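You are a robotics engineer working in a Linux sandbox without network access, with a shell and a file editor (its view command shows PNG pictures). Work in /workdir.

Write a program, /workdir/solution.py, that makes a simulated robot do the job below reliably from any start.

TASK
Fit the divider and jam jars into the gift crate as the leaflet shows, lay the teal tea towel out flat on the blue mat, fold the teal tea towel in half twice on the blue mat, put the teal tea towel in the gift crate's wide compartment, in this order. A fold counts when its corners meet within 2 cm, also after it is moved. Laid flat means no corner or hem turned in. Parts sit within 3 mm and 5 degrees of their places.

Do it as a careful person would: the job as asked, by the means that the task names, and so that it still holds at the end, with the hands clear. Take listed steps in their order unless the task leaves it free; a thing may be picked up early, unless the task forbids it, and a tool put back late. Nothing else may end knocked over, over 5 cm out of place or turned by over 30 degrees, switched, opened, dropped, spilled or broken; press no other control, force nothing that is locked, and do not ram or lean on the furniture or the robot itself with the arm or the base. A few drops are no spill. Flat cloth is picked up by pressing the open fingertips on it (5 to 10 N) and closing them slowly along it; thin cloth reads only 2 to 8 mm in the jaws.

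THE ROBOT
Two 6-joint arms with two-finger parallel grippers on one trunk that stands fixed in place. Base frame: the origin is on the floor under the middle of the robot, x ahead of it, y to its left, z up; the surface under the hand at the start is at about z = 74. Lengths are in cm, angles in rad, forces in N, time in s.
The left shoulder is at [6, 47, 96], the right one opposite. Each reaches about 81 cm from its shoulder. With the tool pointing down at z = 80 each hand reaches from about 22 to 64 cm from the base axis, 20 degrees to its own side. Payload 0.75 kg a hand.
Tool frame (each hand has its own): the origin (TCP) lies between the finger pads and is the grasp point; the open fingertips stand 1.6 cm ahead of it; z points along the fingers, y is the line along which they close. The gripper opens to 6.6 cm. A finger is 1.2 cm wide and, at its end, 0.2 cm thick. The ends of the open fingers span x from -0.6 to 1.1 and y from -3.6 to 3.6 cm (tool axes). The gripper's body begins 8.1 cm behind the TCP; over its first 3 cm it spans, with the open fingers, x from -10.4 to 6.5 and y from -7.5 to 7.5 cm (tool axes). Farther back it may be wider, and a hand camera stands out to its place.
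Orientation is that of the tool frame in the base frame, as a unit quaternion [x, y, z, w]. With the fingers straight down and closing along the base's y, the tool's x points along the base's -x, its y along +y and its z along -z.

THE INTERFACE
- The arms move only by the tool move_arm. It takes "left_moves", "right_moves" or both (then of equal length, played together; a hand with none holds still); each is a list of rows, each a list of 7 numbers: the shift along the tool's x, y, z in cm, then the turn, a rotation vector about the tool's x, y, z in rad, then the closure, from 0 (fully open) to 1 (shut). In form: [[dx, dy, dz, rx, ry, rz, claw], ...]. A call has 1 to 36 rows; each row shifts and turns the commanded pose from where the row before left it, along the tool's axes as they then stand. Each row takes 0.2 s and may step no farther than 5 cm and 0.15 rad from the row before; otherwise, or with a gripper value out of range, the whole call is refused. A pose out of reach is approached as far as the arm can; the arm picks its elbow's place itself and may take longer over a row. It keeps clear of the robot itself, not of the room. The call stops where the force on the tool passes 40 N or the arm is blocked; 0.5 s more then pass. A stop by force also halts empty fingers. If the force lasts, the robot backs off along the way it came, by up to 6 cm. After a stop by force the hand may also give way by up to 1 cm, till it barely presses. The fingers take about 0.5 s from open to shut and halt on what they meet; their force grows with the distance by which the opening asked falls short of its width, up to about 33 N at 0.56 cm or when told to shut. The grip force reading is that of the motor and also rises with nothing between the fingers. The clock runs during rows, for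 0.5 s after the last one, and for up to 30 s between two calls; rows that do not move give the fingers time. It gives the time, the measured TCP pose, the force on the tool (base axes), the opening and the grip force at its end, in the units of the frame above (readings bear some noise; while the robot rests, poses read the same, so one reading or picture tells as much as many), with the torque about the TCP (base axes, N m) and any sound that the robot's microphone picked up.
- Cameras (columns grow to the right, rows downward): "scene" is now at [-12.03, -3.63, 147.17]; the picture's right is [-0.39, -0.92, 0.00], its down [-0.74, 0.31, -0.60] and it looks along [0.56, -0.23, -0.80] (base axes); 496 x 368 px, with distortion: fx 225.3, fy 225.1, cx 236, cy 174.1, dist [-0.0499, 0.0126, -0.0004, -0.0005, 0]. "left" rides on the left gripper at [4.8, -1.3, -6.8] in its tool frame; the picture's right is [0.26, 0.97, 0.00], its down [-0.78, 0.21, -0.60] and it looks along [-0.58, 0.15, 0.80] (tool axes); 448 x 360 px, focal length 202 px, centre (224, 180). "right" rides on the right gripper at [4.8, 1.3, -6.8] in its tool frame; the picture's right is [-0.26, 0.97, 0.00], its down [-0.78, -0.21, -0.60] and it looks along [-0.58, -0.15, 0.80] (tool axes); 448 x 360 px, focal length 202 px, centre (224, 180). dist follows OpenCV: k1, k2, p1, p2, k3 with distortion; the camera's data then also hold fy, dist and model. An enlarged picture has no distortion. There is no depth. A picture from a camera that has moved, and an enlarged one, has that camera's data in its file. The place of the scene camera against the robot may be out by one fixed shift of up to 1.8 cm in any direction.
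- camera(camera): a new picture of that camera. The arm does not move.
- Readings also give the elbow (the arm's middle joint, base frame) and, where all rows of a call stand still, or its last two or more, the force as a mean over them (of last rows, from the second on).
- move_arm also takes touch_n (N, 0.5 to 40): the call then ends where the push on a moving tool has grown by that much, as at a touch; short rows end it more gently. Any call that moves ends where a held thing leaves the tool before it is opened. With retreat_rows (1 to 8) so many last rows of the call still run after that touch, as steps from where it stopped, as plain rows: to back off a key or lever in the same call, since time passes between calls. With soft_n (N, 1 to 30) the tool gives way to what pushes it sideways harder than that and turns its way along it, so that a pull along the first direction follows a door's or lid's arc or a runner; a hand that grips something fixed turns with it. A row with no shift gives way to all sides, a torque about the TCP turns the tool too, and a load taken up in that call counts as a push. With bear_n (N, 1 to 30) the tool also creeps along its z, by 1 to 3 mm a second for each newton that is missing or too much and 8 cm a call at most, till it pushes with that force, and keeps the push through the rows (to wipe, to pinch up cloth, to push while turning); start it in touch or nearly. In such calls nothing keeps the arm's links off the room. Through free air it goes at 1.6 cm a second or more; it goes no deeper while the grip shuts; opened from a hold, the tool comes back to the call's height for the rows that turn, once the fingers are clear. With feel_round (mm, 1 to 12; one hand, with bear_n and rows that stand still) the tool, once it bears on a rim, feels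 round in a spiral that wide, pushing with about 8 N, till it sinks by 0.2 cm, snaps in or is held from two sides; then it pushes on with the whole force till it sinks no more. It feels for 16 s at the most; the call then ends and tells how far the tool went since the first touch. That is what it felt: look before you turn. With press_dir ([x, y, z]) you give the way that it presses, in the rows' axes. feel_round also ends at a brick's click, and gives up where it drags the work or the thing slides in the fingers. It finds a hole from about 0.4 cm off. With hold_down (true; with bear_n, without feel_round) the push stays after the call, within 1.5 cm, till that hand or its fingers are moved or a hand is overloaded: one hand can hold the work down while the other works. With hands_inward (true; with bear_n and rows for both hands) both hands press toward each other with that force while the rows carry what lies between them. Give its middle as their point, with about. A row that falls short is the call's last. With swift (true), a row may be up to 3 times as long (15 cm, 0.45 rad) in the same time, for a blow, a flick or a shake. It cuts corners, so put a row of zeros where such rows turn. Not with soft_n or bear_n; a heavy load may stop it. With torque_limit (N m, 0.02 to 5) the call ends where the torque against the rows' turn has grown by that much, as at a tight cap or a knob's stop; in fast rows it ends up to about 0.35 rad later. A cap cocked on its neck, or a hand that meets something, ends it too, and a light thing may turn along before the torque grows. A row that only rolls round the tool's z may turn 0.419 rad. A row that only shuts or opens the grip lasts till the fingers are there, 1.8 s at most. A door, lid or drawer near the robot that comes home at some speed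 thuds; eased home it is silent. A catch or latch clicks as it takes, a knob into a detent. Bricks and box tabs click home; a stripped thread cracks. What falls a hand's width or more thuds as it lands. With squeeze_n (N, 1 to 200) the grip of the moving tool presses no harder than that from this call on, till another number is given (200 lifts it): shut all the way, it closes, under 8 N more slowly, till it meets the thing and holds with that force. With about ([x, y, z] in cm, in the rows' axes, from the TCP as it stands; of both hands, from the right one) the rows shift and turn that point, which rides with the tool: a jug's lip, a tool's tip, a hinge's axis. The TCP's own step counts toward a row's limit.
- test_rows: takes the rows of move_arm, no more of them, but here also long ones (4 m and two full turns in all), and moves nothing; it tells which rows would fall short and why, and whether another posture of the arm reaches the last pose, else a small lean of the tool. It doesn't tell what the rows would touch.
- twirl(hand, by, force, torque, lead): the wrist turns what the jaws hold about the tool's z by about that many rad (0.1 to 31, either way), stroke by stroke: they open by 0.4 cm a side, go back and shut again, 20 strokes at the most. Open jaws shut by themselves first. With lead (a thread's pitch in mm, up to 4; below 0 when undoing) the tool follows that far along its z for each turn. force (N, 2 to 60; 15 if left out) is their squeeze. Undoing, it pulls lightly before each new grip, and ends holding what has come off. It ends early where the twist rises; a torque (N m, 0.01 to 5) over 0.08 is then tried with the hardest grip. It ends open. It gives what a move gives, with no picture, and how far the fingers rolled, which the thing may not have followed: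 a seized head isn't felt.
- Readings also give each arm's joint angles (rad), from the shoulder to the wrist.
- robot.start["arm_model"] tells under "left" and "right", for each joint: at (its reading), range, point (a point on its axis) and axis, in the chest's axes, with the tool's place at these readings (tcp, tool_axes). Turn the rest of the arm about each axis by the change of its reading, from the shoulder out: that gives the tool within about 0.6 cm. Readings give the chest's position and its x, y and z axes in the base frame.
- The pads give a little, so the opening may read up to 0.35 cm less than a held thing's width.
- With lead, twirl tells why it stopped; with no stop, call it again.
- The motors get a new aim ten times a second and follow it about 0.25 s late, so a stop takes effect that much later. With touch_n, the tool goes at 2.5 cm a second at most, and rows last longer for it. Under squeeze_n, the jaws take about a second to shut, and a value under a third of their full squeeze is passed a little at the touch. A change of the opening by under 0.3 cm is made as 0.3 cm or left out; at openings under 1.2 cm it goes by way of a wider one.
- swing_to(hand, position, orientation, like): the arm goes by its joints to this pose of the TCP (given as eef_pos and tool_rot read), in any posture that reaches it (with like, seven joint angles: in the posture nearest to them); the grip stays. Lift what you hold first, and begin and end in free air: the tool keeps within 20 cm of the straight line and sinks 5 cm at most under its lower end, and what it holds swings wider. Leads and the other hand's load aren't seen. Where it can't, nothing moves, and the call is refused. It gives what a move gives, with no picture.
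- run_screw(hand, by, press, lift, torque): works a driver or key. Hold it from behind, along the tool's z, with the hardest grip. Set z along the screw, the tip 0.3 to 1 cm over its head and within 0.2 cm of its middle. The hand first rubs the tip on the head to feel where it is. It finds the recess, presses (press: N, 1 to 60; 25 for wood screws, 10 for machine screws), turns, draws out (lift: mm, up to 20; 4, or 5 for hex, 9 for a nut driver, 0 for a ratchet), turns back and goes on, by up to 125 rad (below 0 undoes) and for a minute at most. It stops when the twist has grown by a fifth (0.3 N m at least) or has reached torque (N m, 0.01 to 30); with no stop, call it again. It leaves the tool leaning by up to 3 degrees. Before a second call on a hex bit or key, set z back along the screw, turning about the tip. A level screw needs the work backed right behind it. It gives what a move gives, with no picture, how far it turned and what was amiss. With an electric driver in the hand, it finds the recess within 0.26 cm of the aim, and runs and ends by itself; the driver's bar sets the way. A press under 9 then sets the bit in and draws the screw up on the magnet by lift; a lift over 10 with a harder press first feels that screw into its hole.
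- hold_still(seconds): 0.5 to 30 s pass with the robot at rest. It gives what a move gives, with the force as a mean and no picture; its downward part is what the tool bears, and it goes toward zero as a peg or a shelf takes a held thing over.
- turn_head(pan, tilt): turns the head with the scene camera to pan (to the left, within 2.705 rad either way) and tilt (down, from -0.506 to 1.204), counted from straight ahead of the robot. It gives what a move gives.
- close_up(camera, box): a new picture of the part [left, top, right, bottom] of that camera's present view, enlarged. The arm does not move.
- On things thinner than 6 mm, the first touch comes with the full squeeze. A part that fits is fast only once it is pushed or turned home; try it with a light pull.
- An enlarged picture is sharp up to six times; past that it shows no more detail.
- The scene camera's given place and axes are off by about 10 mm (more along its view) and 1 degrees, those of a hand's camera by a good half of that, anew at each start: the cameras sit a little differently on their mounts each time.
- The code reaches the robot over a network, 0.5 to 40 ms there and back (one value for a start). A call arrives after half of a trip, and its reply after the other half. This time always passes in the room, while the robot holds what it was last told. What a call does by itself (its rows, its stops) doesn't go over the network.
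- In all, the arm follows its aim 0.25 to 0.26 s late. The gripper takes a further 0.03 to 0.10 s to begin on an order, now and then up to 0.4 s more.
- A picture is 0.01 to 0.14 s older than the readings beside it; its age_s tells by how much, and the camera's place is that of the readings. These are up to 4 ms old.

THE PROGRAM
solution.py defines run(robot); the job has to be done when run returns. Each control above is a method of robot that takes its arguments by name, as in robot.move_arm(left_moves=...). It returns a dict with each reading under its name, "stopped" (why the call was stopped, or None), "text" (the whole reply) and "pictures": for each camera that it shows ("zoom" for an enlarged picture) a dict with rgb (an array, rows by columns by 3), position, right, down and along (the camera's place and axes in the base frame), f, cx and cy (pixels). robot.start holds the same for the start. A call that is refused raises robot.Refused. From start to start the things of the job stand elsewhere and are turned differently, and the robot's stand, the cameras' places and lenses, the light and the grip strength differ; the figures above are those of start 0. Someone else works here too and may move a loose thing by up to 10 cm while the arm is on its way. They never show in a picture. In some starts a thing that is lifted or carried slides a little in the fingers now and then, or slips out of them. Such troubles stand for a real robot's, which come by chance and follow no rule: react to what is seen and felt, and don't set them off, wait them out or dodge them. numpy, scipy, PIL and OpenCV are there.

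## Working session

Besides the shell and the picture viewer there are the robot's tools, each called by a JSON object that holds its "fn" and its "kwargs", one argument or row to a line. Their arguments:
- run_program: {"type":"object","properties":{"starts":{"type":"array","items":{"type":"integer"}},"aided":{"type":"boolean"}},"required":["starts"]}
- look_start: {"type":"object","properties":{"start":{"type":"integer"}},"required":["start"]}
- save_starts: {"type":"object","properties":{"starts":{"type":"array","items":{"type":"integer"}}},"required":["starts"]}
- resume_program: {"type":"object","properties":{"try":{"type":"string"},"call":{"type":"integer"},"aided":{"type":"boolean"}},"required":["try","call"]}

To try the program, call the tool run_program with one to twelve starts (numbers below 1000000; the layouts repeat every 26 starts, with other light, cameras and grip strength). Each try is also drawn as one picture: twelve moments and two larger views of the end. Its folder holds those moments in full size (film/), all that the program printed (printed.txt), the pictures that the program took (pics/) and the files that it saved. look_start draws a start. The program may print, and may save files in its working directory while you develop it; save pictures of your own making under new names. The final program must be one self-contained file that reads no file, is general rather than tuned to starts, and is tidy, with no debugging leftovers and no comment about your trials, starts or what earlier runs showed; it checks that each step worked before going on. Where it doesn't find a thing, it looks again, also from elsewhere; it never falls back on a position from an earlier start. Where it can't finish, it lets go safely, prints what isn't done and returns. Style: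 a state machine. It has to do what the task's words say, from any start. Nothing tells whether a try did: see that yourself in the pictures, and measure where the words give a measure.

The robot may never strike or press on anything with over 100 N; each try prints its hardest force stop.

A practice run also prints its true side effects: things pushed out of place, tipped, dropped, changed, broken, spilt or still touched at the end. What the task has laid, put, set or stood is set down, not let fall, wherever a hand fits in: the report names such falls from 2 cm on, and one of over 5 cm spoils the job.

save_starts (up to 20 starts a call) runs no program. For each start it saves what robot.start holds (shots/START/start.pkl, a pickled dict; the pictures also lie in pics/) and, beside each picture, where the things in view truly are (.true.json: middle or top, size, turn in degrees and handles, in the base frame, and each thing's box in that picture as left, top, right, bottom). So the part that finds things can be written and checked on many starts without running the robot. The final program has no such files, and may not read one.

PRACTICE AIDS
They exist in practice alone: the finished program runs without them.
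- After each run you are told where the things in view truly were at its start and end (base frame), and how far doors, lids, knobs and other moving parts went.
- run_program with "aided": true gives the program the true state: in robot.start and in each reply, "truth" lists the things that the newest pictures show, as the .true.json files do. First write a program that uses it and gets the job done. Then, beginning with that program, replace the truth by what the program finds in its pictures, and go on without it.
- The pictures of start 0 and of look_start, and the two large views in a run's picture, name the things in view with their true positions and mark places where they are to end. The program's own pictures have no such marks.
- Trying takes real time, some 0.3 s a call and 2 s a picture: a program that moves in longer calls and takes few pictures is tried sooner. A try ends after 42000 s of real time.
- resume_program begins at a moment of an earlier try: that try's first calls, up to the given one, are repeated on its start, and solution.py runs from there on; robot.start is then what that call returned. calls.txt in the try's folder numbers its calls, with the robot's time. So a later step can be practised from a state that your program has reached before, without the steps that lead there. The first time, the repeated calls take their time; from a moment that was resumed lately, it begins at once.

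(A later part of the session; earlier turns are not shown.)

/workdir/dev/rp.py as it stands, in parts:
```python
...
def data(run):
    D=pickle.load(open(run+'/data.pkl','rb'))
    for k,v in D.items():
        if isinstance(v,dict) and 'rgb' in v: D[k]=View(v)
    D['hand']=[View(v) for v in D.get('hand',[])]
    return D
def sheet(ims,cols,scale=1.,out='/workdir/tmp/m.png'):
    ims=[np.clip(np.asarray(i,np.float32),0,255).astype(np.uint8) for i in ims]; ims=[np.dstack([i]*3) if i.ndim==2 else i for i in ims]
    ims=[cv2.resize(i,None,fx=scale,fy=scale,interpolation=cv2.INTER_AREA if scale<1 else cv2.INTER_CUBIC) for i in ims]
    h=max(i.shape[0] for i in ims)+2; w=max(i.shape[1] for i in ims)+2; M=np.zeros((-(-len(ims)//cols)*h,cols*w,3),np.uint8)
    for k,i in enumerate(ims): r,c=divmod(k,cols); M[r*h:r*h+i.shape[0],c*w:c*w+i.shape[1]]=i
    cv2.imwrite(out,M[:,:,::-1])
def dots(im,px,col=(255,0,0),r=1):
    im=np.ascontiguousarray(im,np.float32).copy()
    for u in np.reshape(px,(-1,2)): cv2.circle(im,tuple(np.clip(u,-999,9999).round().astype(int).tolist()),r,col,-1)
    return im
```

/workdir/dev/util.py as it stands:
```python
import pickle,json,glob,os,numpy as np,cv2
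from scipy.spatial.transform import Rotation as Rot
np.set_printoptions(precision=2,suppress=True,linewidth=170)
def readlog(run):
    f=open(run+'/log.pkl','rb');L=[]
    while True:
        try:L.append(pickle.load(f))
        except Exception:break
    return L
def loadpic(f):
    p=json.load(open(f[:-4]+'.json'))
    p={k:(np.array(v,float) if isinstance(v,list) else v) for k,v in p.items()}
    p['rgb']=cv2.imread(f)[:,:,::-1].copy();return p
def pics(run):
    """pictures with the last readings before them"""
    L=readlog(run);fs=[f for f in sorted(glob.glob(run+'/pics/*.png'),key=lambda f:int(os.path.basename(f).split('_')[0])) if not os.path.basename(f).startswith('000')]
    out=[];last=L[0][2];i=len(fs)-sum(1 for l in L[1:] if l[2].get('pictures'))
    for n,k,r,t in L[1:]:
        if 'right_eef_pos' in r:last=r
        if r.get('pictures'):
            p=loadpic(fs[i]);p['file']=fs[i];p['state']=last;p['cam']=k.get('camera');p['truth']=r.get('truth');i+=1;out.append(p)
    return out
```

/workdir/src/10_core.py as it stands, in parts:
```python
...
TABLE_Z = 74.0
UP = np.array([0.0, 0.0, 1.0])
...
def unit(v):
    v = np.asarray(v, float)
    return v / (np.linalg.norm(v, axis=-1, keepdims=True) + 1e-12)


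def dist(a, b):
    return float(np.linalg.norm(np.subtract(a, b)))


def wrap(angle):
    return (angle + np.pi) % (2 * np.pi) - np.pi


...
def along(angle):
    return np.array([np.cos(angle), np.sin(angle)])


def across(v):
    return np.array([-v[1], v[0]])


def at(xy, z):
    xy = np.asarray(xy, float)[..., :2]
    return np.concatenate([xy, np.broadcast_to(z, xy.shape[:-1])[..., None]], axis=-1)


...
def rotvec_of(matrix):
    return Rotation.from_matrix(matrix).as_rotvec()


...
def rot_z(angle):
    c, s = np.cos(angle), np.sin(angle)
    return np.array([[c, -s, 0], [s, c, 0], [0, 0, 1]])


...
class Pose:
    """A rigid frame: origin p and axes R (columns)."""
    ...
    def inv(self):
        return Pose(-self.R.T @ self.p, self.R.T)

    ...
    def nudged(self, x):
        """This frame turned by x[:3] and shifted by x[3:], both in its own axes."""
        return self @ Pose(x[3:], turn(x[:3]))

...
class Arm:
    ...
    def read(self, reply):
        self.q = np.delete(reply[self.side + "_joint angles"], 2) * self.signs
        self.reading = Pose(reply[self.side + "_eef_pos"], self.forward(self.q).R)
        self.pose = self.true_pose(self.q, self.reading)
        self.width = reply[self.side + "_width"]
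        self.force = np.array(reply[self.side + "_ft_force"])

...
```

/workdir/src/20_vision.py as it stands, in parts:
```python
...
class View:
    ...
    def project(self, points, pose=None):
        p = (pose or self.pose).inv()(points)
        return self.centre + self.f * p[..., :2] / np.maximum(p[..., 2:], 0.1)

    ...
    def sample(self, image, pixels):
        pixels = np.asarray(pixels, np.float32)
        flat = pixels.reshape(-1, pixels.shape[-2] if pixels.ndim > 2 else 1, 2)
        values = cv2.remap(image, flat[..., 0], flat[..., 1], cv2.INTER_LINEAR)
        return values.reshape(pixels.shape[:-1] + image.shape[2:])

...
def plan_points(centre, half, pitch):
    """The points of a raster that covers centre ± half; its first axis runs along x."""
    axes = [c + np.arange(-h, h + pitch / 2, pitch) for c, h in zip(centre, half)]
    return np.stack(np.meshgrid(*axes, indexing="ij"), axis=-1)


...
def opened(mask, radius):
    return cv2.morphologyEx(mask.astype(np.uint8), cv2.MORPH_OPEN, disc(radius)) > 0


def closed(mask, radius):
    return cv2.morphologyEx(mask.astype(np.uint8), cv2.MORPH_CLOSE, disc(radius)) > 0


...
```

```bash
cd /workdir; cat > tmp/t2.py <<'E'
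exec(open('/workdir/dev/rp.py').read())
ims=[]
for s in (1,2,4,5):
    D=data(f'runs/076_start{s}'); ims+=[D['crate'].rgb,D['all'].rgb]
    print(s,D['shift'],D['truth']['gift crate'])
print(D['truth'].keys()); 
for k,v in D['truth'].items(): print(v)
sheet(ims,2,1.0)
print(D['crate'].rgb.shape,D['crate'].f)
E
python3 tmp/t2.py
```

```text
1 [-0.5   0.25] {'name': 'gift crate', 'centre': [40.2, -47.1, 76.1], 'size': [29.5, 28.4, 4.2], 'yaw': -14.0, 'tilt': 0, 'foot_top_z': [74.0, 78.2]}
2 [-1.75  1.5 ] {'name': 'gift crate', 'centre': [53.1, -40.7, 76.1], 'size': [29.5, 28.4, 4.2], 'yaw': -5.0, 'tilt': 0, 'foot_top_z': [74.0, 78.2]}
4 [1.   1.25] {'name': 'gift crate', 'centre': [43.0, -50.5, 76.1], 'size': [29.5, 28.4, 4.2], 'yaw': -90.0, 'tilt': 0, 'foot_top_z': [74.0, 78.2]}
5 [-1.    0.75] {'name': 'gift crate', 'centre': [47.9, -52.1, 76.1], 'size': [29.5, 28.4, 4.2], 'yaw': -99.0, 'tilt': 0, 'foot_top_z': [74.0, 78.2]}
dict_keys(['crate divider', 'strawberry jam jar', 'quince jam jar', 'gooseberry jam jar', 'rhubarb jam jar', 'blackberry jam jar', 'teal tea towel', 'blue mat', "gift crate's wide compartment", 'gift crate'])
{'name': 'crate divider', 'centre': [48.3, -49.6, 77.0], 'size': [1.2, 26.8, 4.8], 'yaw': -99.0, 'tilt': 0, 'foot_top_z': [74.6, 79.4]}
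{'name': 'strawberry jam jar', 'centre': [50.9, -62.0, 78.0], 'size': [4.6, 4.6, 6.8], 'yaw': -99.0, 'tilt': 0, 'foot_top_z': [74.6, 81.4]}
{'name': 'quince jam jar', 'centre': [56.1, -56.3, 78.0], 'size': [4.6, 4.6, 6.8], 'yaw': -99.0, 'tilt': 0, 'foot_top_z': [74.6, 81.4]}
{'name': 'gooseberry jam jar', 'centre': [42.0, -60.6, 78.0], 'size': [4.6, 4.6, 6.8], 'yaw': -99.0, 'tilt': 0, 'foot_top_z': [74.6, 81.4]}
{'name': 'rhubarb jam jar', 'centre': [38.8, -53.5, 78.0], 'size': [4.6, 4.6, 6.8], 'yaw': -99.0, 'tilt': 0, 'foot_top_z': [74.6, 81.4]}
{'name': 'blackberry jam jar', 'centre': [47.5, -54.9, 78.0], 'size': [4.6, 4.6, 6.8], 'yaw': -99.0, 'tilt': 0, 'foot_top_z': [74.6, 81.4]}
{'name': 'teal tea towel', 'centre': [44.6, 22.6, 75.5], 'corners': [[24.7, 25.7, 75.7], [26.1, 18.6, 75.9], [52.3, 6.1, 74.1], [67.1, 20.2, 74.1]], 'top_z': 79.3, 'own_corners': [[52.3, 6.1, 74.1], [65.0, 17.6, 74.1], [25.3, 25.0, 74.1], [32.0, 13.9, 74.1]], 'lies_open': 0.37}
{'name': 'blue mat', 'top': [45.0, -7.0, 74.0], 'size': [52.0, 42.0], 'yaw': -90.0}
{'name': "gift crate's wide compartment", 'top': [47.3, -55.6, 74.6], 'size': [21.0, 27.0], 'yaw': -99.0}
{'name': 'gift crate', 'centre': [47.9, -52.1, 76.1], 'size': [29.5, 28.4, 4.2], 'yaw': -99.0, 'tilt': 0, 'foot_top_z': [74.0, 78.2]}
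(369, 496, 3) 715.5
```

View /workdir/tmp/m.png

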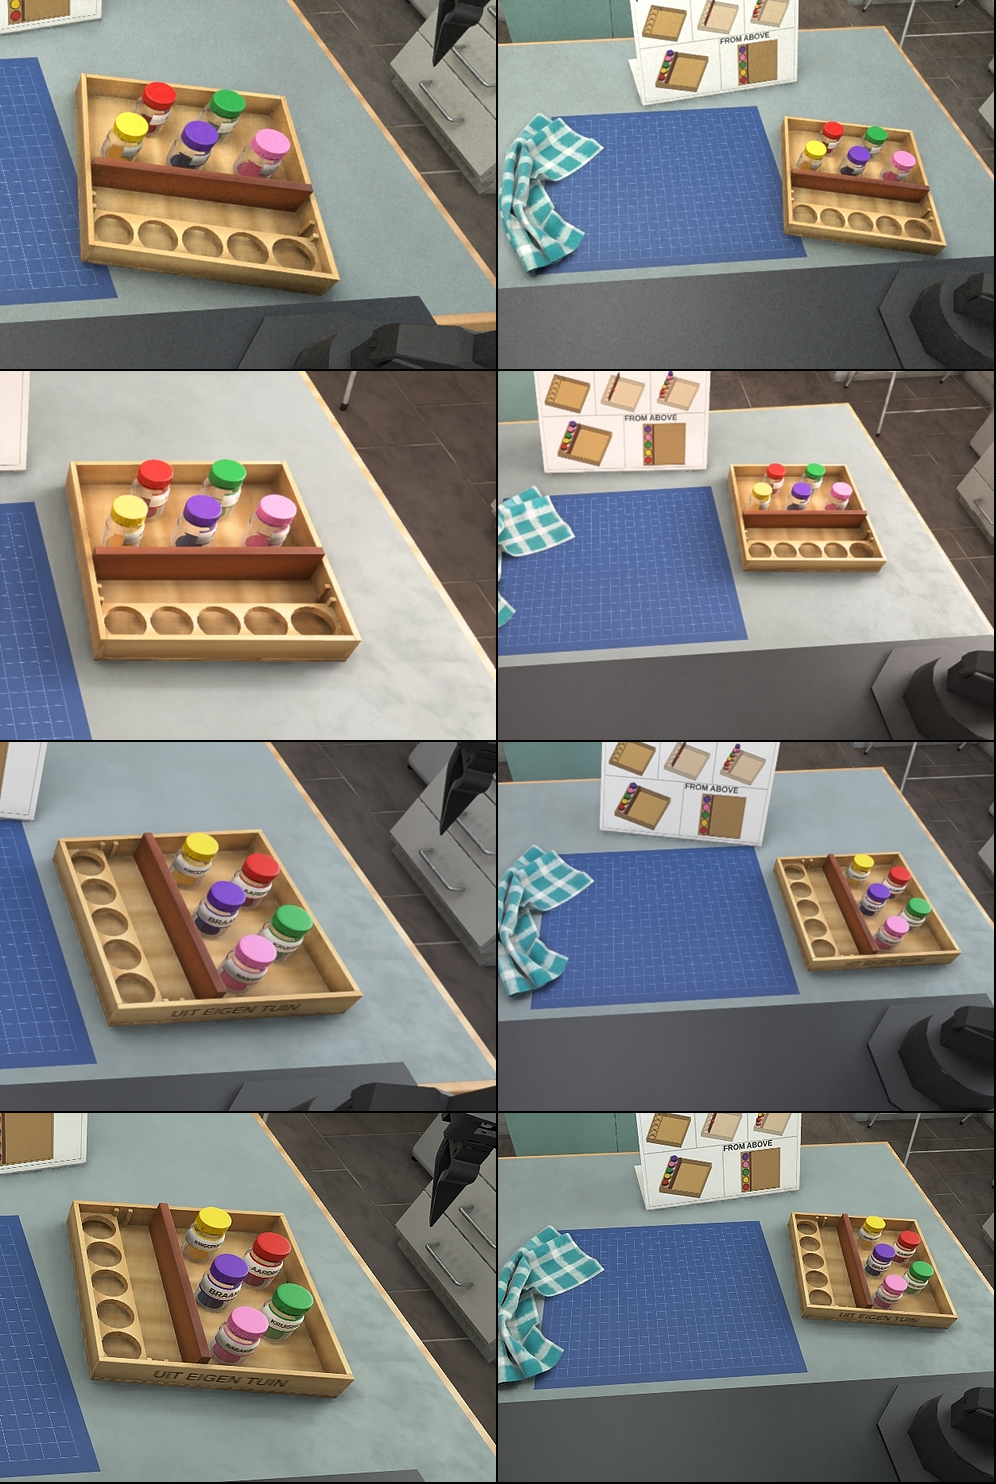

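```bash
cd /workdir; cat > tmp/t2.py <<'E'
exec(open('/workdir/dev/rp.py').read())
for s in range(26):
    T={}
    for f in glob.glob(f'shots/{s}/pics/*.true.json'):
        j=json.load(open(f)); j=j if isinstance(j,list) else j.get('things',j)
        for t in j: T[t['name']]=t
    c=T.get('gift crate')
    if not c: print(s,'no crate',list(T)); continue
    P=Pose(at(c['centre'],0),rot_z(np.radians(c['yaw'])))
    sh=np.array([6,-47,0])
    pk=P([[-11.15,k*5.3,0] for k in (-2,2)]); js=P([[9.3,4.5,0],[9.3,-4.5,0],[2.8,8.8,0],[2.8,-8.8,0]])
    print(s,c['centre'][:2],c['yaw'],'pockets',np.linalg.norm(pk-sh,axis=1),'jars',np.linalg.norm(js-sh,axis=1).max().round(1),'div',round(dist(P([-7.6,0,0]),sh),1), [np.round(P.inv()(T[n]['centre'])[:2],1).tolist() for n in ('strawberry jam jar','crate divider') if n in T])
E
python3 tmp/t2.py
```

```text
0 [49.0, -46.1] 170.0 pockets [56.61 53.39] jars 43.0 div 50.5 [[9.2, 4.6], [-2.5, -0.0]]
1 [40.2, -47.1] -14.0 pockets [22.19 28.97] jars 44.4 div 26.9 [[9.3, 4.6], [-2.5, 0.0]]
2 [53.1, -40.7] -5.0 pockets [35.22 41.  ] jars 57.6 div 40.1 [[9.2, 4.5], [-2.5, -0.0]]
3 [41.2, -47.6] 91.0 pockets [47.42 27.52] jars 44.0 div 36.3 [[9.3, 4.4], [-2.5, 0.0]]
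4 [43.0, -50.5] -90.0 pockets [27.49 48.21] jars 46.2 div 37.2 [[9.3, 4.5], [-2.5, 0.0]]
5 [47.9, -52.1] -99.0 pockets [34.03 54.28] jars 51.0 div 43.2 [[9.3, 4.5], [-2.5, 0.0]]
6 [44.4, -48.0] 58.0 pockets [44.49 24.  ] jars 47.5 div 35.2 [[9.4, 4.4], [-2.5, -0.0]]
7 [54.0, -42.3] -86.0 pockets [39.63 60.12] jars 57.0 div 49.0 [[9.3, 4.5], [-2.5, -0.0]]
8 [47.2, -44.1] -175.0 pockets [53.37 53.65] jars 39.7 div 48.9 [[9.3, 4.4], [-2.5, 0.0]]
9 [51.5, -45.9] 24.0 pockets [41.74 31.63] jars 55.8 div 38.6 [[9.3, 4.5], [-2.5, 0.0]]
10 [45.3, -46.8] 140.0 pockets [54.67 43.71] jars 43.7 div 45.4 [[9.3, 4.5], [-2.5, 0.0]]
11 [49.6, -49.9] 135.0 pockets [59.07 47.64] jars 48.1 div 49.7 [[9.3, 4.5], [-2.5, 0.0]]
12 [45.3, -47.7] -103.0 pockets [33.89 52.71] jars 47.6 div 41.6 [[9.3, 4.6], [-2.5, -0.1]]
13 [54.0, -48.6] -107.0 pockets [42.88 61.69] jars 56.0 div 50.5 [[9.3, 4.5], [-2.5, -0.0]]
14 [45.0, -46.3] -80.0 pockets [28.38 49.39] jars 48.2 div 38.6 [[9.3, 4.5], [-2.5, 0.0]]
15 [50.1, -51.3] 111.0 pockets [59.01 42.45] jars 51.3 div 48.2 [[9.3, 4.6], [-2.5, -0.0]]
16 [46.6, -44.2] -99.0 pockets [35.43 54.19] jars 48.9 div 43.0 [[9.3, 4.6], [-2.5, 0.0]]
17 [43.0, -50.5] -90.0 pockets [27.49 48.21] jars 46.2 div 37.2 [[9.3, 4.5], [-2.5, 0.0]]
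18 [49.0, -45.2] -95.0 pockets [36.16 55.83] jars 51.6 div 44.7 [[9.2, 4.5], [-2.5, -0.0]]
19 [46.3, -48.2] 139.0 pockets [55.67 44.91] jars 44.6 div 46.4 [[9.3, 4.6], [-2.5, -0.0]]
20 [45.6, -45.9] -104.0 pockets [35.14 53.41] jars 47.6 div 42.3 [[9.3, 4.5], [-2.5, 0.0]]
21 [43.0, -40.5] -90.0 pockets [31.76 50.77] jars 45.9 div 39.6 [[9.3, 4.5], [-2.5, 0.0]]
22 [41.5, -45.8] 91.0 pockets [47.31 27.06] jars 44.4 div 36.2 [[9.3, 4.4], [-2.5, 0.0]]
23 [41.6, -45.8] -161.0 pockets [45.2  49.86] jars 36.7 div 42.9 [[9.3, 4.5], [-2.5, 0.0]]
24 [40.0, -45.0] 170.0 pockets [47.98 44.37] jars 34.6 div 41.5 [[9.2, 4.6], [-2.5, -0.0]]
25 [43.4, -46.6] -66.0 pockets [24.02 45.08] jars 46.6 div 35.1 [[9.2, 4.5], [-2.5, 0.0]]
```

{"fn": "save_starts", "kwargs": {
  "starts": [26,27,28,29,30,31,104,209,314,419,524,629,1000,2001,3002,4003,50004,60005,700006,800007]
}}

```text
shots/26: start.pkl, pics/000_scene.true.json, pics/000_right.true.json, pics/000_left.true.json
shots/27: start.pkl, pics/000_scene.true.json, pics/000_right.true.json, pics/000_left.true.json
shots/28: start.pkl, pics/000_scene.true.json, pics/000_right.true.json, pics/000_left.true.json
shots/29: start.pkl, pics/000_scene.true.json, pics/000_right.true.json, pics/000_left.true.json
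shots/30: start.pkl, pics/000_scene.true.json, pics/000_right.true.json, pics/000_left.true.json
shots/31: start.pkl, pics/000_scene.true.json, pics/000_right.true.json, pics/000_left.true.json
shots/104: start.pkl, pics/000_scene.true.json, pics/000_right.true.json, pics/000_left.true.json
shots/209: start.pkl, pics/000_scene.true.json, pics/000_right.true.json, pics/000_left.true.json
shots/314: start.pkl, pics/000_scene.true.json, pics/000_right.true.json, pics/000_left.true.json
shots/419: start.pkl, pics/000_scene.true.json, pics/000_right.true.json, pics/000_left.true.json
shots/524: start.pkl, pics/000_scene.true.json, pics/000_right.true.json, pics/000_left.true.json
shots/629: start.pkl, pics/000_scene.true.json, pics/000_right.true.json, pics/000_left.true.json
shots/1000: start.pkl, pics/000_scene.true.json, pics/000_right.true.json, pics/000_left.true.json
shots/2001: start.pkl, pics/000_scene.true.json, pics/000_right.true.json, pics/000_left.true.json
shots/3002: start.pkl, pics/000_scene.true.json, pics/000_right.true.json, pics/000_left.true.json
shots/4003: start.pkl, pics/000_scene.true.json, pics/000_right.true.json, pics/000_left.true.json
shots/50004: start.pkl, pics/000_scene.true.json, pics/000_right.true.json, pics/000_left.true.json
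shots/60005: start.pkl, pics/000_scene.true.json, pics/000_right.true.json, pics/000_left.true.json
shots/700006: start.pkl, pics/000_scene.true.json, pics/000_right.true.json, pics/000_left.true.json
shots/800007: start.pkl, pics/000_scene.true.json, pics/000_right.true.json, pics/000_left.true.json
```

```bash
cd /workdir; cat > tmp/t2.py <<'E'
exec(open('/workdir/dev/rp.py').read())
ims=[]
for s in [26, 27, 28, 29, 30, 31, 104, 209, 314, 419, 524, 629, 1000, 2001, 3002, 4003, 50004, 60005, 700006, 800007]:
    ims.append(cv2.imread(f'shots/{s}/pics/000_scene.png')[:,:,::-1])
    T={}
    for f in glob.glob(f'shots/{s}/pics/*.true.json'):
        j=json.load(open(f)); j=j if isinstance(j,list) else j.get('things',j)
        for t in j: T[t['name']]=t
    c=T.get('gift crate'); print(s,s%26,c and (c['centre'],c['yaw']))
sheet(ims,4,.75)
E
python3 tmp/t2.py
```

```text
26 0 ([49.0, -46.1, 76.1], 170.0)
27 1 ([40.2, -47.1, 76.1], -14.0)
28 2 ([53.1, -40.7, 76.1], -5.0)
29 3 ([41.2, -47.6, 76.1], 91.0)
30 4 ([43.0, -50.5, 76.1], -90.0)
31 5 ([47.9, -52.1, 76.1], -99.0)
104 0 ([49.0, -46.1, 76.1], 170.0)
209 1 ([40.2, -47.1, 76.1], -14.0)
314 2 None
419 3 ([41.2, -47.6, 76.1], 91.0)
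524 4 ([43.0, -50.5, 76.1], -90.0)
629 5 ([47.9, -52.1, 76.1], -99.0)
1000 12 ([45.3, -47.7, 76.1], -103.0)
2001 25 ([43.4, -46.6, 76.1], -66.0)
3002 12 ([45.3, -47.7, 76.1], -103.0)
4003 25 ([43.4, -46.6, 76.1], -66.0)
50004 6 ([44.4, -48.0, 76.1], 58.0)
60005 23 ([41.6, -45.8, 76.1], -161.0)
700006 8 ([47.2, -44.1, 76.1], -175.0)
800007 13 ([54.0, -48.6, 76.1], -107.0)
```

View /workdir/tmp/m.png

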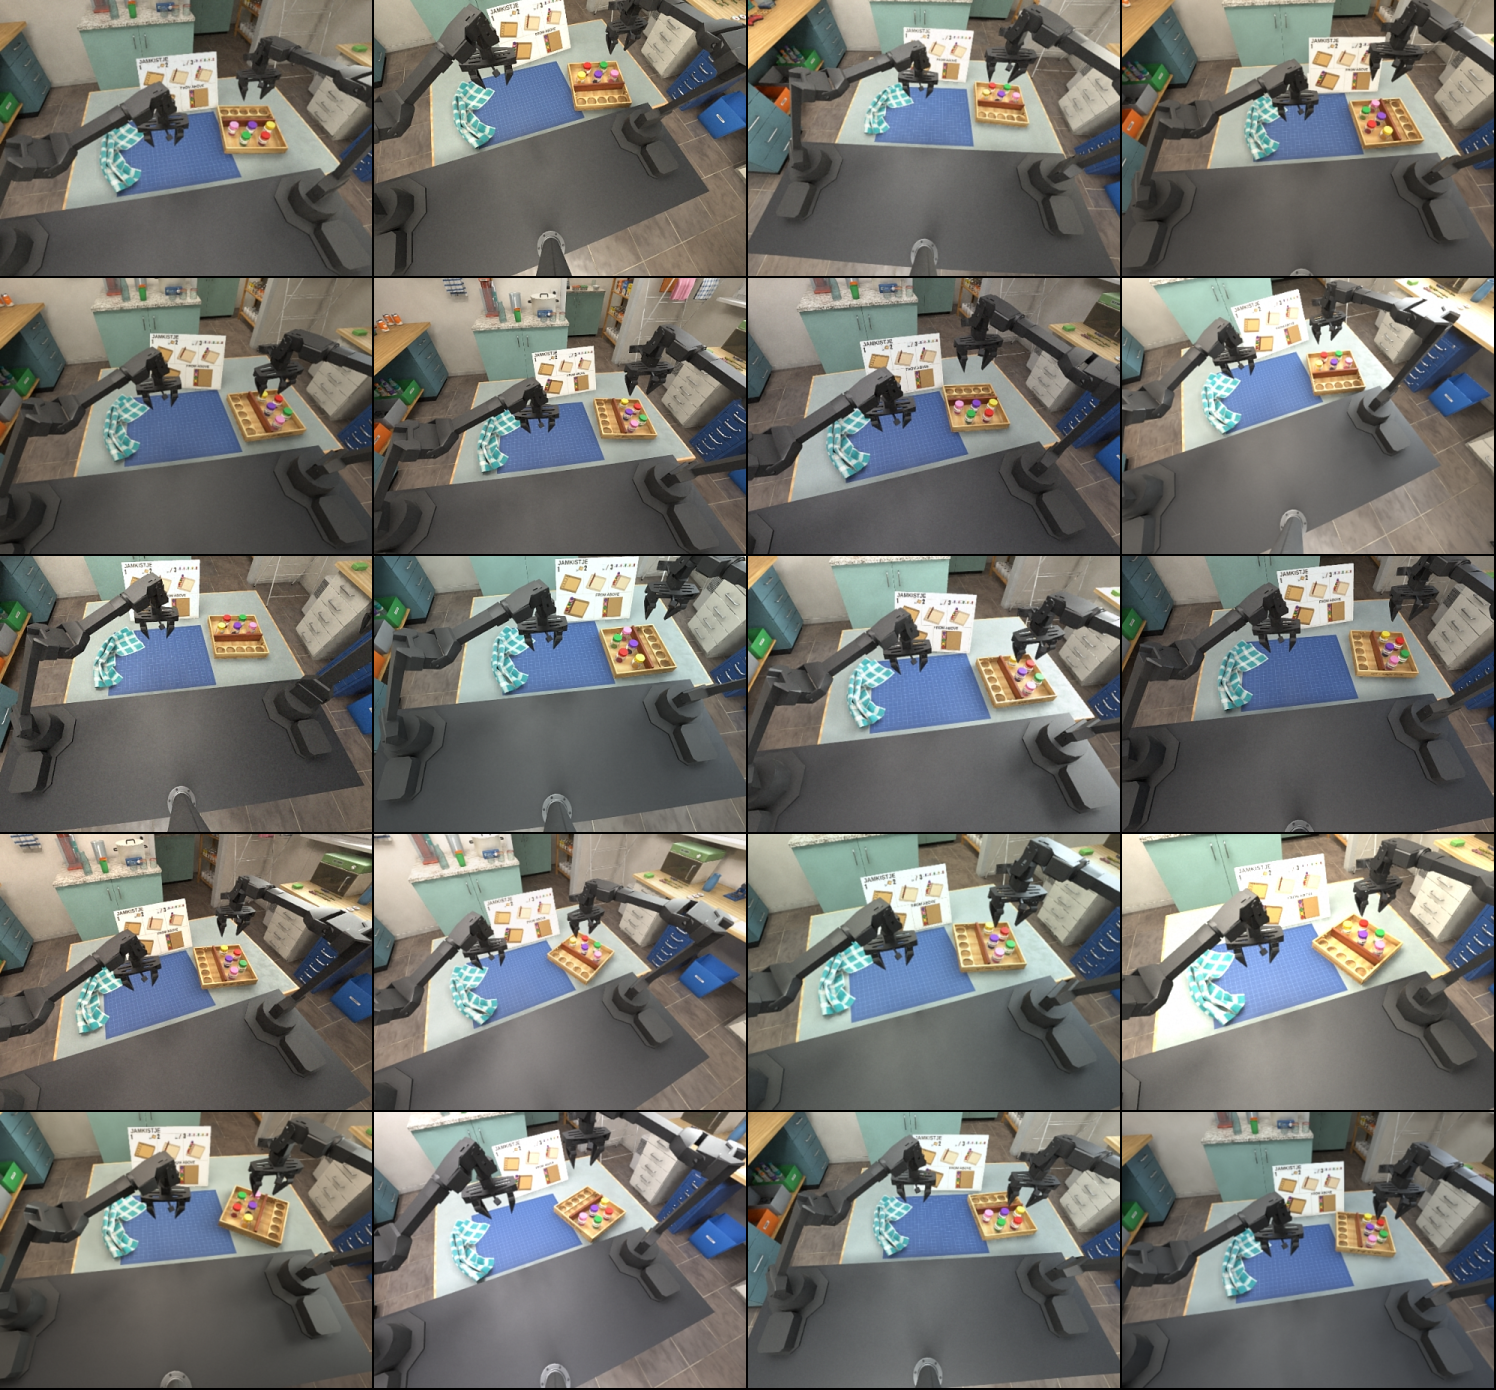

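```bash
cd /workdir; cat > src/40_crate_vision.py <<'E'


# ---------------------------------------------------------------- edge models

class Edges:
    """Points on a thing's edges, each with its tangent, the way to its inner side and the colour that side gains."""

    def __init__(self, *parts):
        self.points, self.tangents, self.normals, self.colours = (np.concatenate(c) for c in zip(*parts))

    @staticmethod
    def line(a, b, normal, colour, count=30):
        return (np.linspace(a, b, count), *(np.tile(v, (count, 1)) for v in (unit(np.subtract(b, a)), normal, colour)))

    @staticmethod
    def arc(centre, radius, outward, colour, angles=np.arange(0, 2 * np.pi, np.pi / 12)):
        spokes = at(along(angles).T, 0)
        return centre + radius * spokes, np.cross(UP, spokes), outward * spokes, np.tile(colour, (len(angles), 1))

    def contrast(self, view, poses, gap):
        """How well the edges show at each of these poses."""
        image = cv2.GaussianBlur(view.rgb, (0, 0), 1.0)
        inner, outer = (view.sample(image, view.project(np.array([pose(self.points + d * self.normals) for pose in poses])))
                        for d in (gap, -gap))
        return np.tanh(np.sum((inner - outer) * self.colours, axis=-1) / 50).mean(axis=1)

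    def match(self, view, pose, reach):
        """For the points in view: the strongest edge within `reach` pixels, the way across it, and its strength."""
        pixels = view.project(pose(self.points))
        tangent, normal = (view.project(pose(self.points + 0.05 * v)) - pixels for v in (self.tangents, self.normals))
        way = across(unit(tangent).T).T
        way *= np.sign(np.sum(way * normal, axis=1))[:, None]
        steps = np.arange(-reach - 1, reach + 1.01, 0.5)
        profile = view.sample(cv2.GaussianBlur(view.rgb, (0, 0), 0.7), pixels[:, None] + steps[:, None] * way[:, None])
        gain = np.einsum("nsc,nc->ns", profile[:, 2:] - profile[:, :-2], self.colours)
        best = np.clip((gain * np.exp(-0.5 * (steps[1:-1] / reach) ** 2)).argmax(axis=1), 1, len(steps) - 4)
        before, peak, after = (gain[np.arange(len(best)), best + k] for k in (-1, 0, 1))
        shift = steps[best + 1] + 0.25 * np.clip((after - before) / (2 * peak - before - after + 1e-9), -2, 2)
        seen = (profile.max(axis=2).min(axis=1) > 60) & (view.pose.inv()(pose(self.points))[:, 2] > 2)
        return self.points[seen], (pixels + shift[:, None] * way)[seen], way[seen], peak[seen]

    def fit(self, view, pose_of, spread, reaches):
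        """The pose pose_of(x), x within about `spread` of zero, that fits best, and the share of the edges found."""
        x = np.zeros(len(spread))
        for reach in reaches:
            points, pixels, way, strength = self.match(view, pose_of(x), reach)
            clear = strength > 8

            def misfit(x):
                errors = np.sum((view.project(pose_of(x)(points[clear])) - pixels[clear]) * way[clear], axis=1)
                return np.r_[np.arcsinh(errors * 4 / reach) / 2, x / spread]

            x = least_squares(misfit, x, loss="cauchy", f_scale=0.6, x_scale=spread, max_nfev=10).x
        return pose_of(x), np.sum(np.abs(misfit(x)[:-len(x)]) < 0.6) / max(len(points), 0.15 * len(self.points))


def level_pose(xy, yaw):
    return Pose(at(xy, TABLE_Z), rot_z(yaw))


def hue_of(rgb):
    """Hue (rad), saturation and value."""
    hue, saturation, value = np.moveaxis(cv2.cvtColor(rgb, cv2.COLOR_RGB2HSV), -1, 0)
    return np.radians(hue), saturation, value


def has_colour(rgb, hue, spread, saturation):
    h, s, v = hue_of(rgb)
    return (np.abs(wrap(h - np.radians(hue))) < np.radians(spread)) & (s > saturation) & (v > 50)


# ---------------------------------------------------------------- the crate, in its own frame: x leads from rack to wide compartment

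CRATE_HALF = np.array([14.75, 14.2])
CRATE_WALL, CRATE_FLOOR, CRATE_RIM = 0.7, 0.6, 4.2
RACK_TOP, RACK_EDGE = 2.6, -8.25
POCKET_RADIUS = 2.4
POCKETS = np.array([[-11.15, 5.3 * k] for k in range(-2, 3)])
SLOT_X = -7.65
WIDE_X = 3.55
DIVIDER = np.array([1.2, 26.8, 4.8])
LID_RADIUS, JAR_HEIGHT = 2.06, 6.8
LID_TOP, DIVIDER_TOP = CRATE_FLOOR + JAR_HEIGHT, CRATE_FLOOR + DIVIDER[2]
JAMS = {"strawberry": (358, 12, 0.55), "quince": (55, 9, 0.6), "gooseberry": (135, 25, 0.4),
        "blackberry": (264, 18, 0.35), "rhubarb": (314, 22, 0.2)}
WOOD = (40, 19, 0.22)


def crate_edges():
    parts = [Edges.line([RACK_EDGE, -12, RACK_TOP], [RACK_EDGE, 12, RACK_TOP], [-1, 0, 0], (1, 1, 0), 15)]
    parts += [Edges.arc(at(pocket, RACK_TOP), POCKET_RADIUS, 1, (1, 1, 0)) for pocket in POCKETS]
    for out in np.array([[1, 0], [0, 1], [-1, 0], [0, -1]]):
        for inset, side, colour in ((0, -1, (1, 1, -1)), (CRATE_WALL, 1, (1, 1, 0))):
            middle, half = out * (CRATE_HALF - inset), across(out) * (CRATE_HALF - 1.2)
            parts.append(Edges.line(at(middle - half, CRATE_RIM), at(middle + half, CRATE_RIM), at(side * out, 0), colour))
    return Edges(*parts)


CRATE_EDGES = crate_edges()


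def crate_outline(view):
    """The crate's rough middle and turn (but for quarter turns) from the patch of wood that it makes."""
    pitch = 0.5
    points = plan_points((48.0, -10.0), (32, 70), pitch)
    top = view.sample(view.rgb, view.project(at(points, TABLE_Z + CRATE_RIM / 2)))
    wood = closed(opened(has_colour(top, *WOOD), 1), 2)
    labels, count = ndimage.label(opened(ndimage.binary_fill_holes(wood), 1.2 / pitch))
    for k in range(count):
        middle, size, angle = cv2.minAreaRect(points[labels == k + 1].astype(np.float32))
        if 25 < min(size) and max(size) < 40:
            return np.array(middle), np.radians(angle)
    return None


def fit_crate(view, crate, doubt, reaches):
    """The crate's pose as this view shows it, within `doubt` cm of the given one; None if it is not there."""
    def pose_of(x):
        return view.pose.nudged(x[3:]) @ view.pose.inv() @ crate.nudged(np.r_[0, 0, x[2], x[:2], 0])

    pose, share = CRATE_EDGES.fit(view, pose_of, np.r_[doubt, doubt, doubt / 15, [0.003] * 3, [0.1] * 3], reaches)
    fit_crate.share = share  # DBG
    return pose if share > 0.45 else None


def find_crate(view, middle, yaw):
    for reach, swing, gap in ((3.0, 0.14, 0.35), (0.5, 0.02, 0.2)):
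        poses = [level_pose(xy, yaw + a) for xy in plan_points(middle, (reach, reach), reach / 5).reshape(-1, 2)
                 for a in np.linspace(-swing, swing, 7)]
        best = poses[CRATE_EDGES.contrast(view, poses, gap).argmax()]
        poses = [level_pose(best.p, best.yaw + k * np.pi / 2) for k in range(4)]
        best = poses[CRATE_EDGES.contrast(view, poses, 0.3).argmax()]
        middle, yaw = best.p[:2], best.yaw
    return fit_crate(view, best, 0.5, (3, 2))
E
cat > tmp/t2.py <<'E'
exec(open('/workdir/dev/rp.py').read())
import time
ims=[]
for s in range(12):
    D=data(f'runs/076_start{s}'); c=D['truth']['gift crate']; t=time.time()
    o=crate_outline(D['all']); tc=c['centre'][:2]+D['shift']
    if o is None: print(s,'none'); continue
    P=find_crate(D['crate'],*o); t=time.time()-t
    print(s,o[0]-tc,round(np.degrees(wrap(4*(o[1]-np.radians(c['yaw'])))/4),1),P and (P.p-at(tc,74),round(np.degrees(wrap(P.yaw-np.radians(c['yaw']))),1)),round(fit_crate.share,2),round(t,1),end=' | ')
    if P is None: print(); continue
    for v in D['hand']:
        Q=fit_crate(v,P,.5,(6,4,2,2)); print(Q and Q.p-P.p,Q and np.degrees(rotvec_of(Q.R@P.R.T)),round(fit_crate.share,2),end=' ')
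    print()
    if s in(1,2,3): ims+=[dots(D['crate'].rgb,D['crate'].project(P(CRATE_EDGES.points)),r=0),dots(v.rgb,v.project((Q or P)(CRATE_EDGES.points)),r=0)]
sheet(ims,2,1.4)
E
python3 tmp/t2.py
```

```text
0 [ 0.28 -0.45] 0.5 (array([-0.47,  0.66, -0.04]), np.float64(-89.7)) 0.48 0.2 | None None 0.32 None None 0.24 
1 [ 0.37 -0.56] 0.4 None 0.41 0.2 | 
2 [ 0.46 -0.12] -0.2 None 0.4 0.1 | 
3 [ 0.3 -0.4] -1.0 (array([-0.03,  0.06, -0.01]), np.float64(-0.1)) 0.96 0.2 | [0.19 0.02 0.12] [ 0.12 -0.13 -0.05] 0.97 [0.29 0.03 0.19] [ 0.46 -0.3   0.05] 0.91 
4 [ 0.5 -0.5] 0.0 (array([ 0.01,  0.01, -0.07]), np.float64(0.0)) 0.92 0.2 | [-0.2  -0.15 -0.31] [-0.46  0.28  0.02] 0.81 [-0.14 -0.37 -0.27] [-0.35  0.22  0.13] 0.77 
5 [ 0.52 -0.48] -0.1 (array([-0.01, -0.01, -0.04]), np.float64(-0.1)) 0.94 0.2 | [ 0.41  0.2  -0.05] [-0.05 -0.11  0.38] 0.82 [ 0.42 -0.15  0.16] [ 0.03 -0.16  0.2 ] 0.79 
6 [ 0.32 -0.35] -0.3 (array([ 0.01, -0.01, -0.08]), np.float64(-0.5)) 0.94 0.2 | [ 0.03  0.05 -0.01] [-0.   -0.02  0.05] 0.89 [0.06 0.   0.05] [ 0.03 -0.01 -0.12] 0.71 
7 [ 0.44 -0.27] -0.4 (array([-0.01,  0.01, -0.05]), np.float64(0.0)) 0.92 0.2 | [ 0.01  0.07 -0.01] [-0.   -0.02  0.07] 0.77 [-0.02  0.02 -0.03] [0.12 0.21 0.13] 0.69 
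8 [ 0.57 -0.51] -0.1 (array([-0.  ,  0.05, -0.04]), np.float64(-0.3)) 0.98 0.2 | [ 0.74 -1.29  0.2 ] [-0.02 -0.56 -0.08] 0.64 [ 0.83 -1.24  0.44] [ 0.   -0.01 -0.08] 0.53 
9 [ 0.51 -0.13] -0.8 (array([-0.04,  0.03, -0.01]), np.float64(-0.1)) 0.91 0.2 | [ 0.12 -0.01 -0.03] [ 0.03 -0.06  0.06] 0.89 [ 0.03 -0.09 -0.04] [-0.05 -0.01  0.09] 0.8 
10 [ 0.41 -0.29] 0.2 None 0.37 0.2 | 
11 [ 0.65 -0.1 ] 0.0 None 0.39 0.2 | 
```

```bash
cd /workdir; python3 - <<'E'
p='src/40_crate_vision.py'; s=open(p).read()
i=s.index('def find_crate')
s=s[:i]+'''def find_crate(view, middle, yaw):
    poses = [level_pose(xy, yaw + quarter * np.pi / 2 + a) for xy in plan_points(middle, (1.6, 1.6), 0.4).reshape(-1, 2)
             for quarter in range(4) for a in np.linspace(-0.06, 0.06, 5)]
    return fit_crate(view, poses[CRATE_EDGES.contrast(view, poses, 0.3).argmax()], 0.5, (3, 2))
'''
open(p,'w').write(s)
E
python3 tmp/t2.py
```

```text
0 [ 0.28 -0.45] 0.5 (array([-0.02,  0.03, -0.02]), np.float64(0.3)) 0.99 0.2 | [-0.84 -1.26 -0.04] [0.   0.08 0.24] 0.58 [-0.86 -1.36 -0.04] [-0.05  0.05  0.  ] 0.46 
1 [ 0.37 -0.56] 0.4 (array([-0.01,  0.04, -0.01]), np.float64(0.3)) 0.89 0.1 | [ 0.06 -0.05 -0.05] [-0.01 -0.05  0.06] 0.95 [ 0.13 -0.06 -0.01] [-0.1  -0.08  0.1 ] 0.96 
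2 [ 0.46 -0.12] -0.2 (array([-0.  ,  0.01, -0.04]), np.float64(0.4)) 0.87 0.2 | [ 0.15 -0.02 -0.23] [-0.03  0.06  0.18] 0.85 [ 0.18  0.04 -0.12] [-0.05 -0.01  0.11] 0.62 
3 [ 0.3 -0.4] -1.0 (array([-0.03,  0.06, -0.  ]), np.float64(-0.1)) 0.96 0.2 | [0.19 0.02 0.11] [ 0.12 -0.13 -0.05] 0.97 [0.29 0.03 0.18] [ 0.45 -0.3   0.04] 0.91 
4 [ 0.5 -0.5] 0.0 (array([ 0.01,  0.01, -0.06]), np.float64(0.0)) 0.92 0.2 | [-0.2  -0.15 -0.31] [-0.46  0.27  0.03] 0.81 [-0.14 -0.37 -0.27] [-0.36  0.23  0.13] 0.77 
5 [ 0.52 -0.48] -0.1 (array([-0.01, -0.01, -0.04]), np.float64(-0.1)) 0.94 0.1 | [ 0.41  0.2  -0.05] [-0.05 -0.11  0.38] 0.81 [ 0.42 -0.15  0.16] [ 0.03 -0.15  0.2 ] 0.79 
6 [ 0.32 -0.35] -0.3 (array([ 0.01, -0.01, -0.08]), np.float64(-0.5)) 0.94 0.2 | [ 0.03  0.04 -0.01] [ 0.   -0.03  0.05] 0.88 [ 0.06 -0.    0.05] [ 0.04 -0.   -0.12] 0.71 
7 [ 0.44 -0.27] -0.4 (array([-0.01,  0.01, -0.06]), np.float64(0.0)) 0.92 0.1 | [ 0.    0.07 -0.01] [-0.   -0.03  0.07] 0.77 [-0.03  0.02 -0.02] [0.13 0.22 0.14] 0.69 
8 [ 0.57 -0.51] -0.1 (array([-0.  ,  0.05, -0.04]), np.float64(-0.3)) 0.98 0.2 | [ 0.74 -1.28  0.2 ] [-0.03 -0.57 -0.08] 0.64 [ 0.83 -1.23  0.43] [-0.01 -0.01 -0.09] 0.53 
9 [ 0.51 -0.13] -0.8 (array([-0.04,  0.03, -0.01]), np.float64(-0.1)) 0.91 0.2 | [ 0.12 -0.   -0.03] [ 0.03 -0.06  0.07] 0.89 [ 0.03 -0.09 -0.04] [-0.04 -0.02  0.1 ] 0.8 
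10 [ 0.41 -0.29] 0.2 (array([-0.  ,  0.04, -0.02]), np.float64(-0.1)) 0.99 0.2 | [0.12 0.07 0.05] [ 0.1  -0.09 -0.  ] 0.97 [0.16 0.09 0.14] [ 0.37 -0.09  0.01] 0.97 
11 [ 0.65 -0.1 ] 0.0 (array([-0.02,  0.02, -0.04]), np.float64(0.0)) 0.99 0.2 | [0.29 0.17 0.07] [ 0.06 -0.08  0.03] 0.97 [0.4 0.1 0.2] [ 0.39 -0.26  0.21] 0.89 
```

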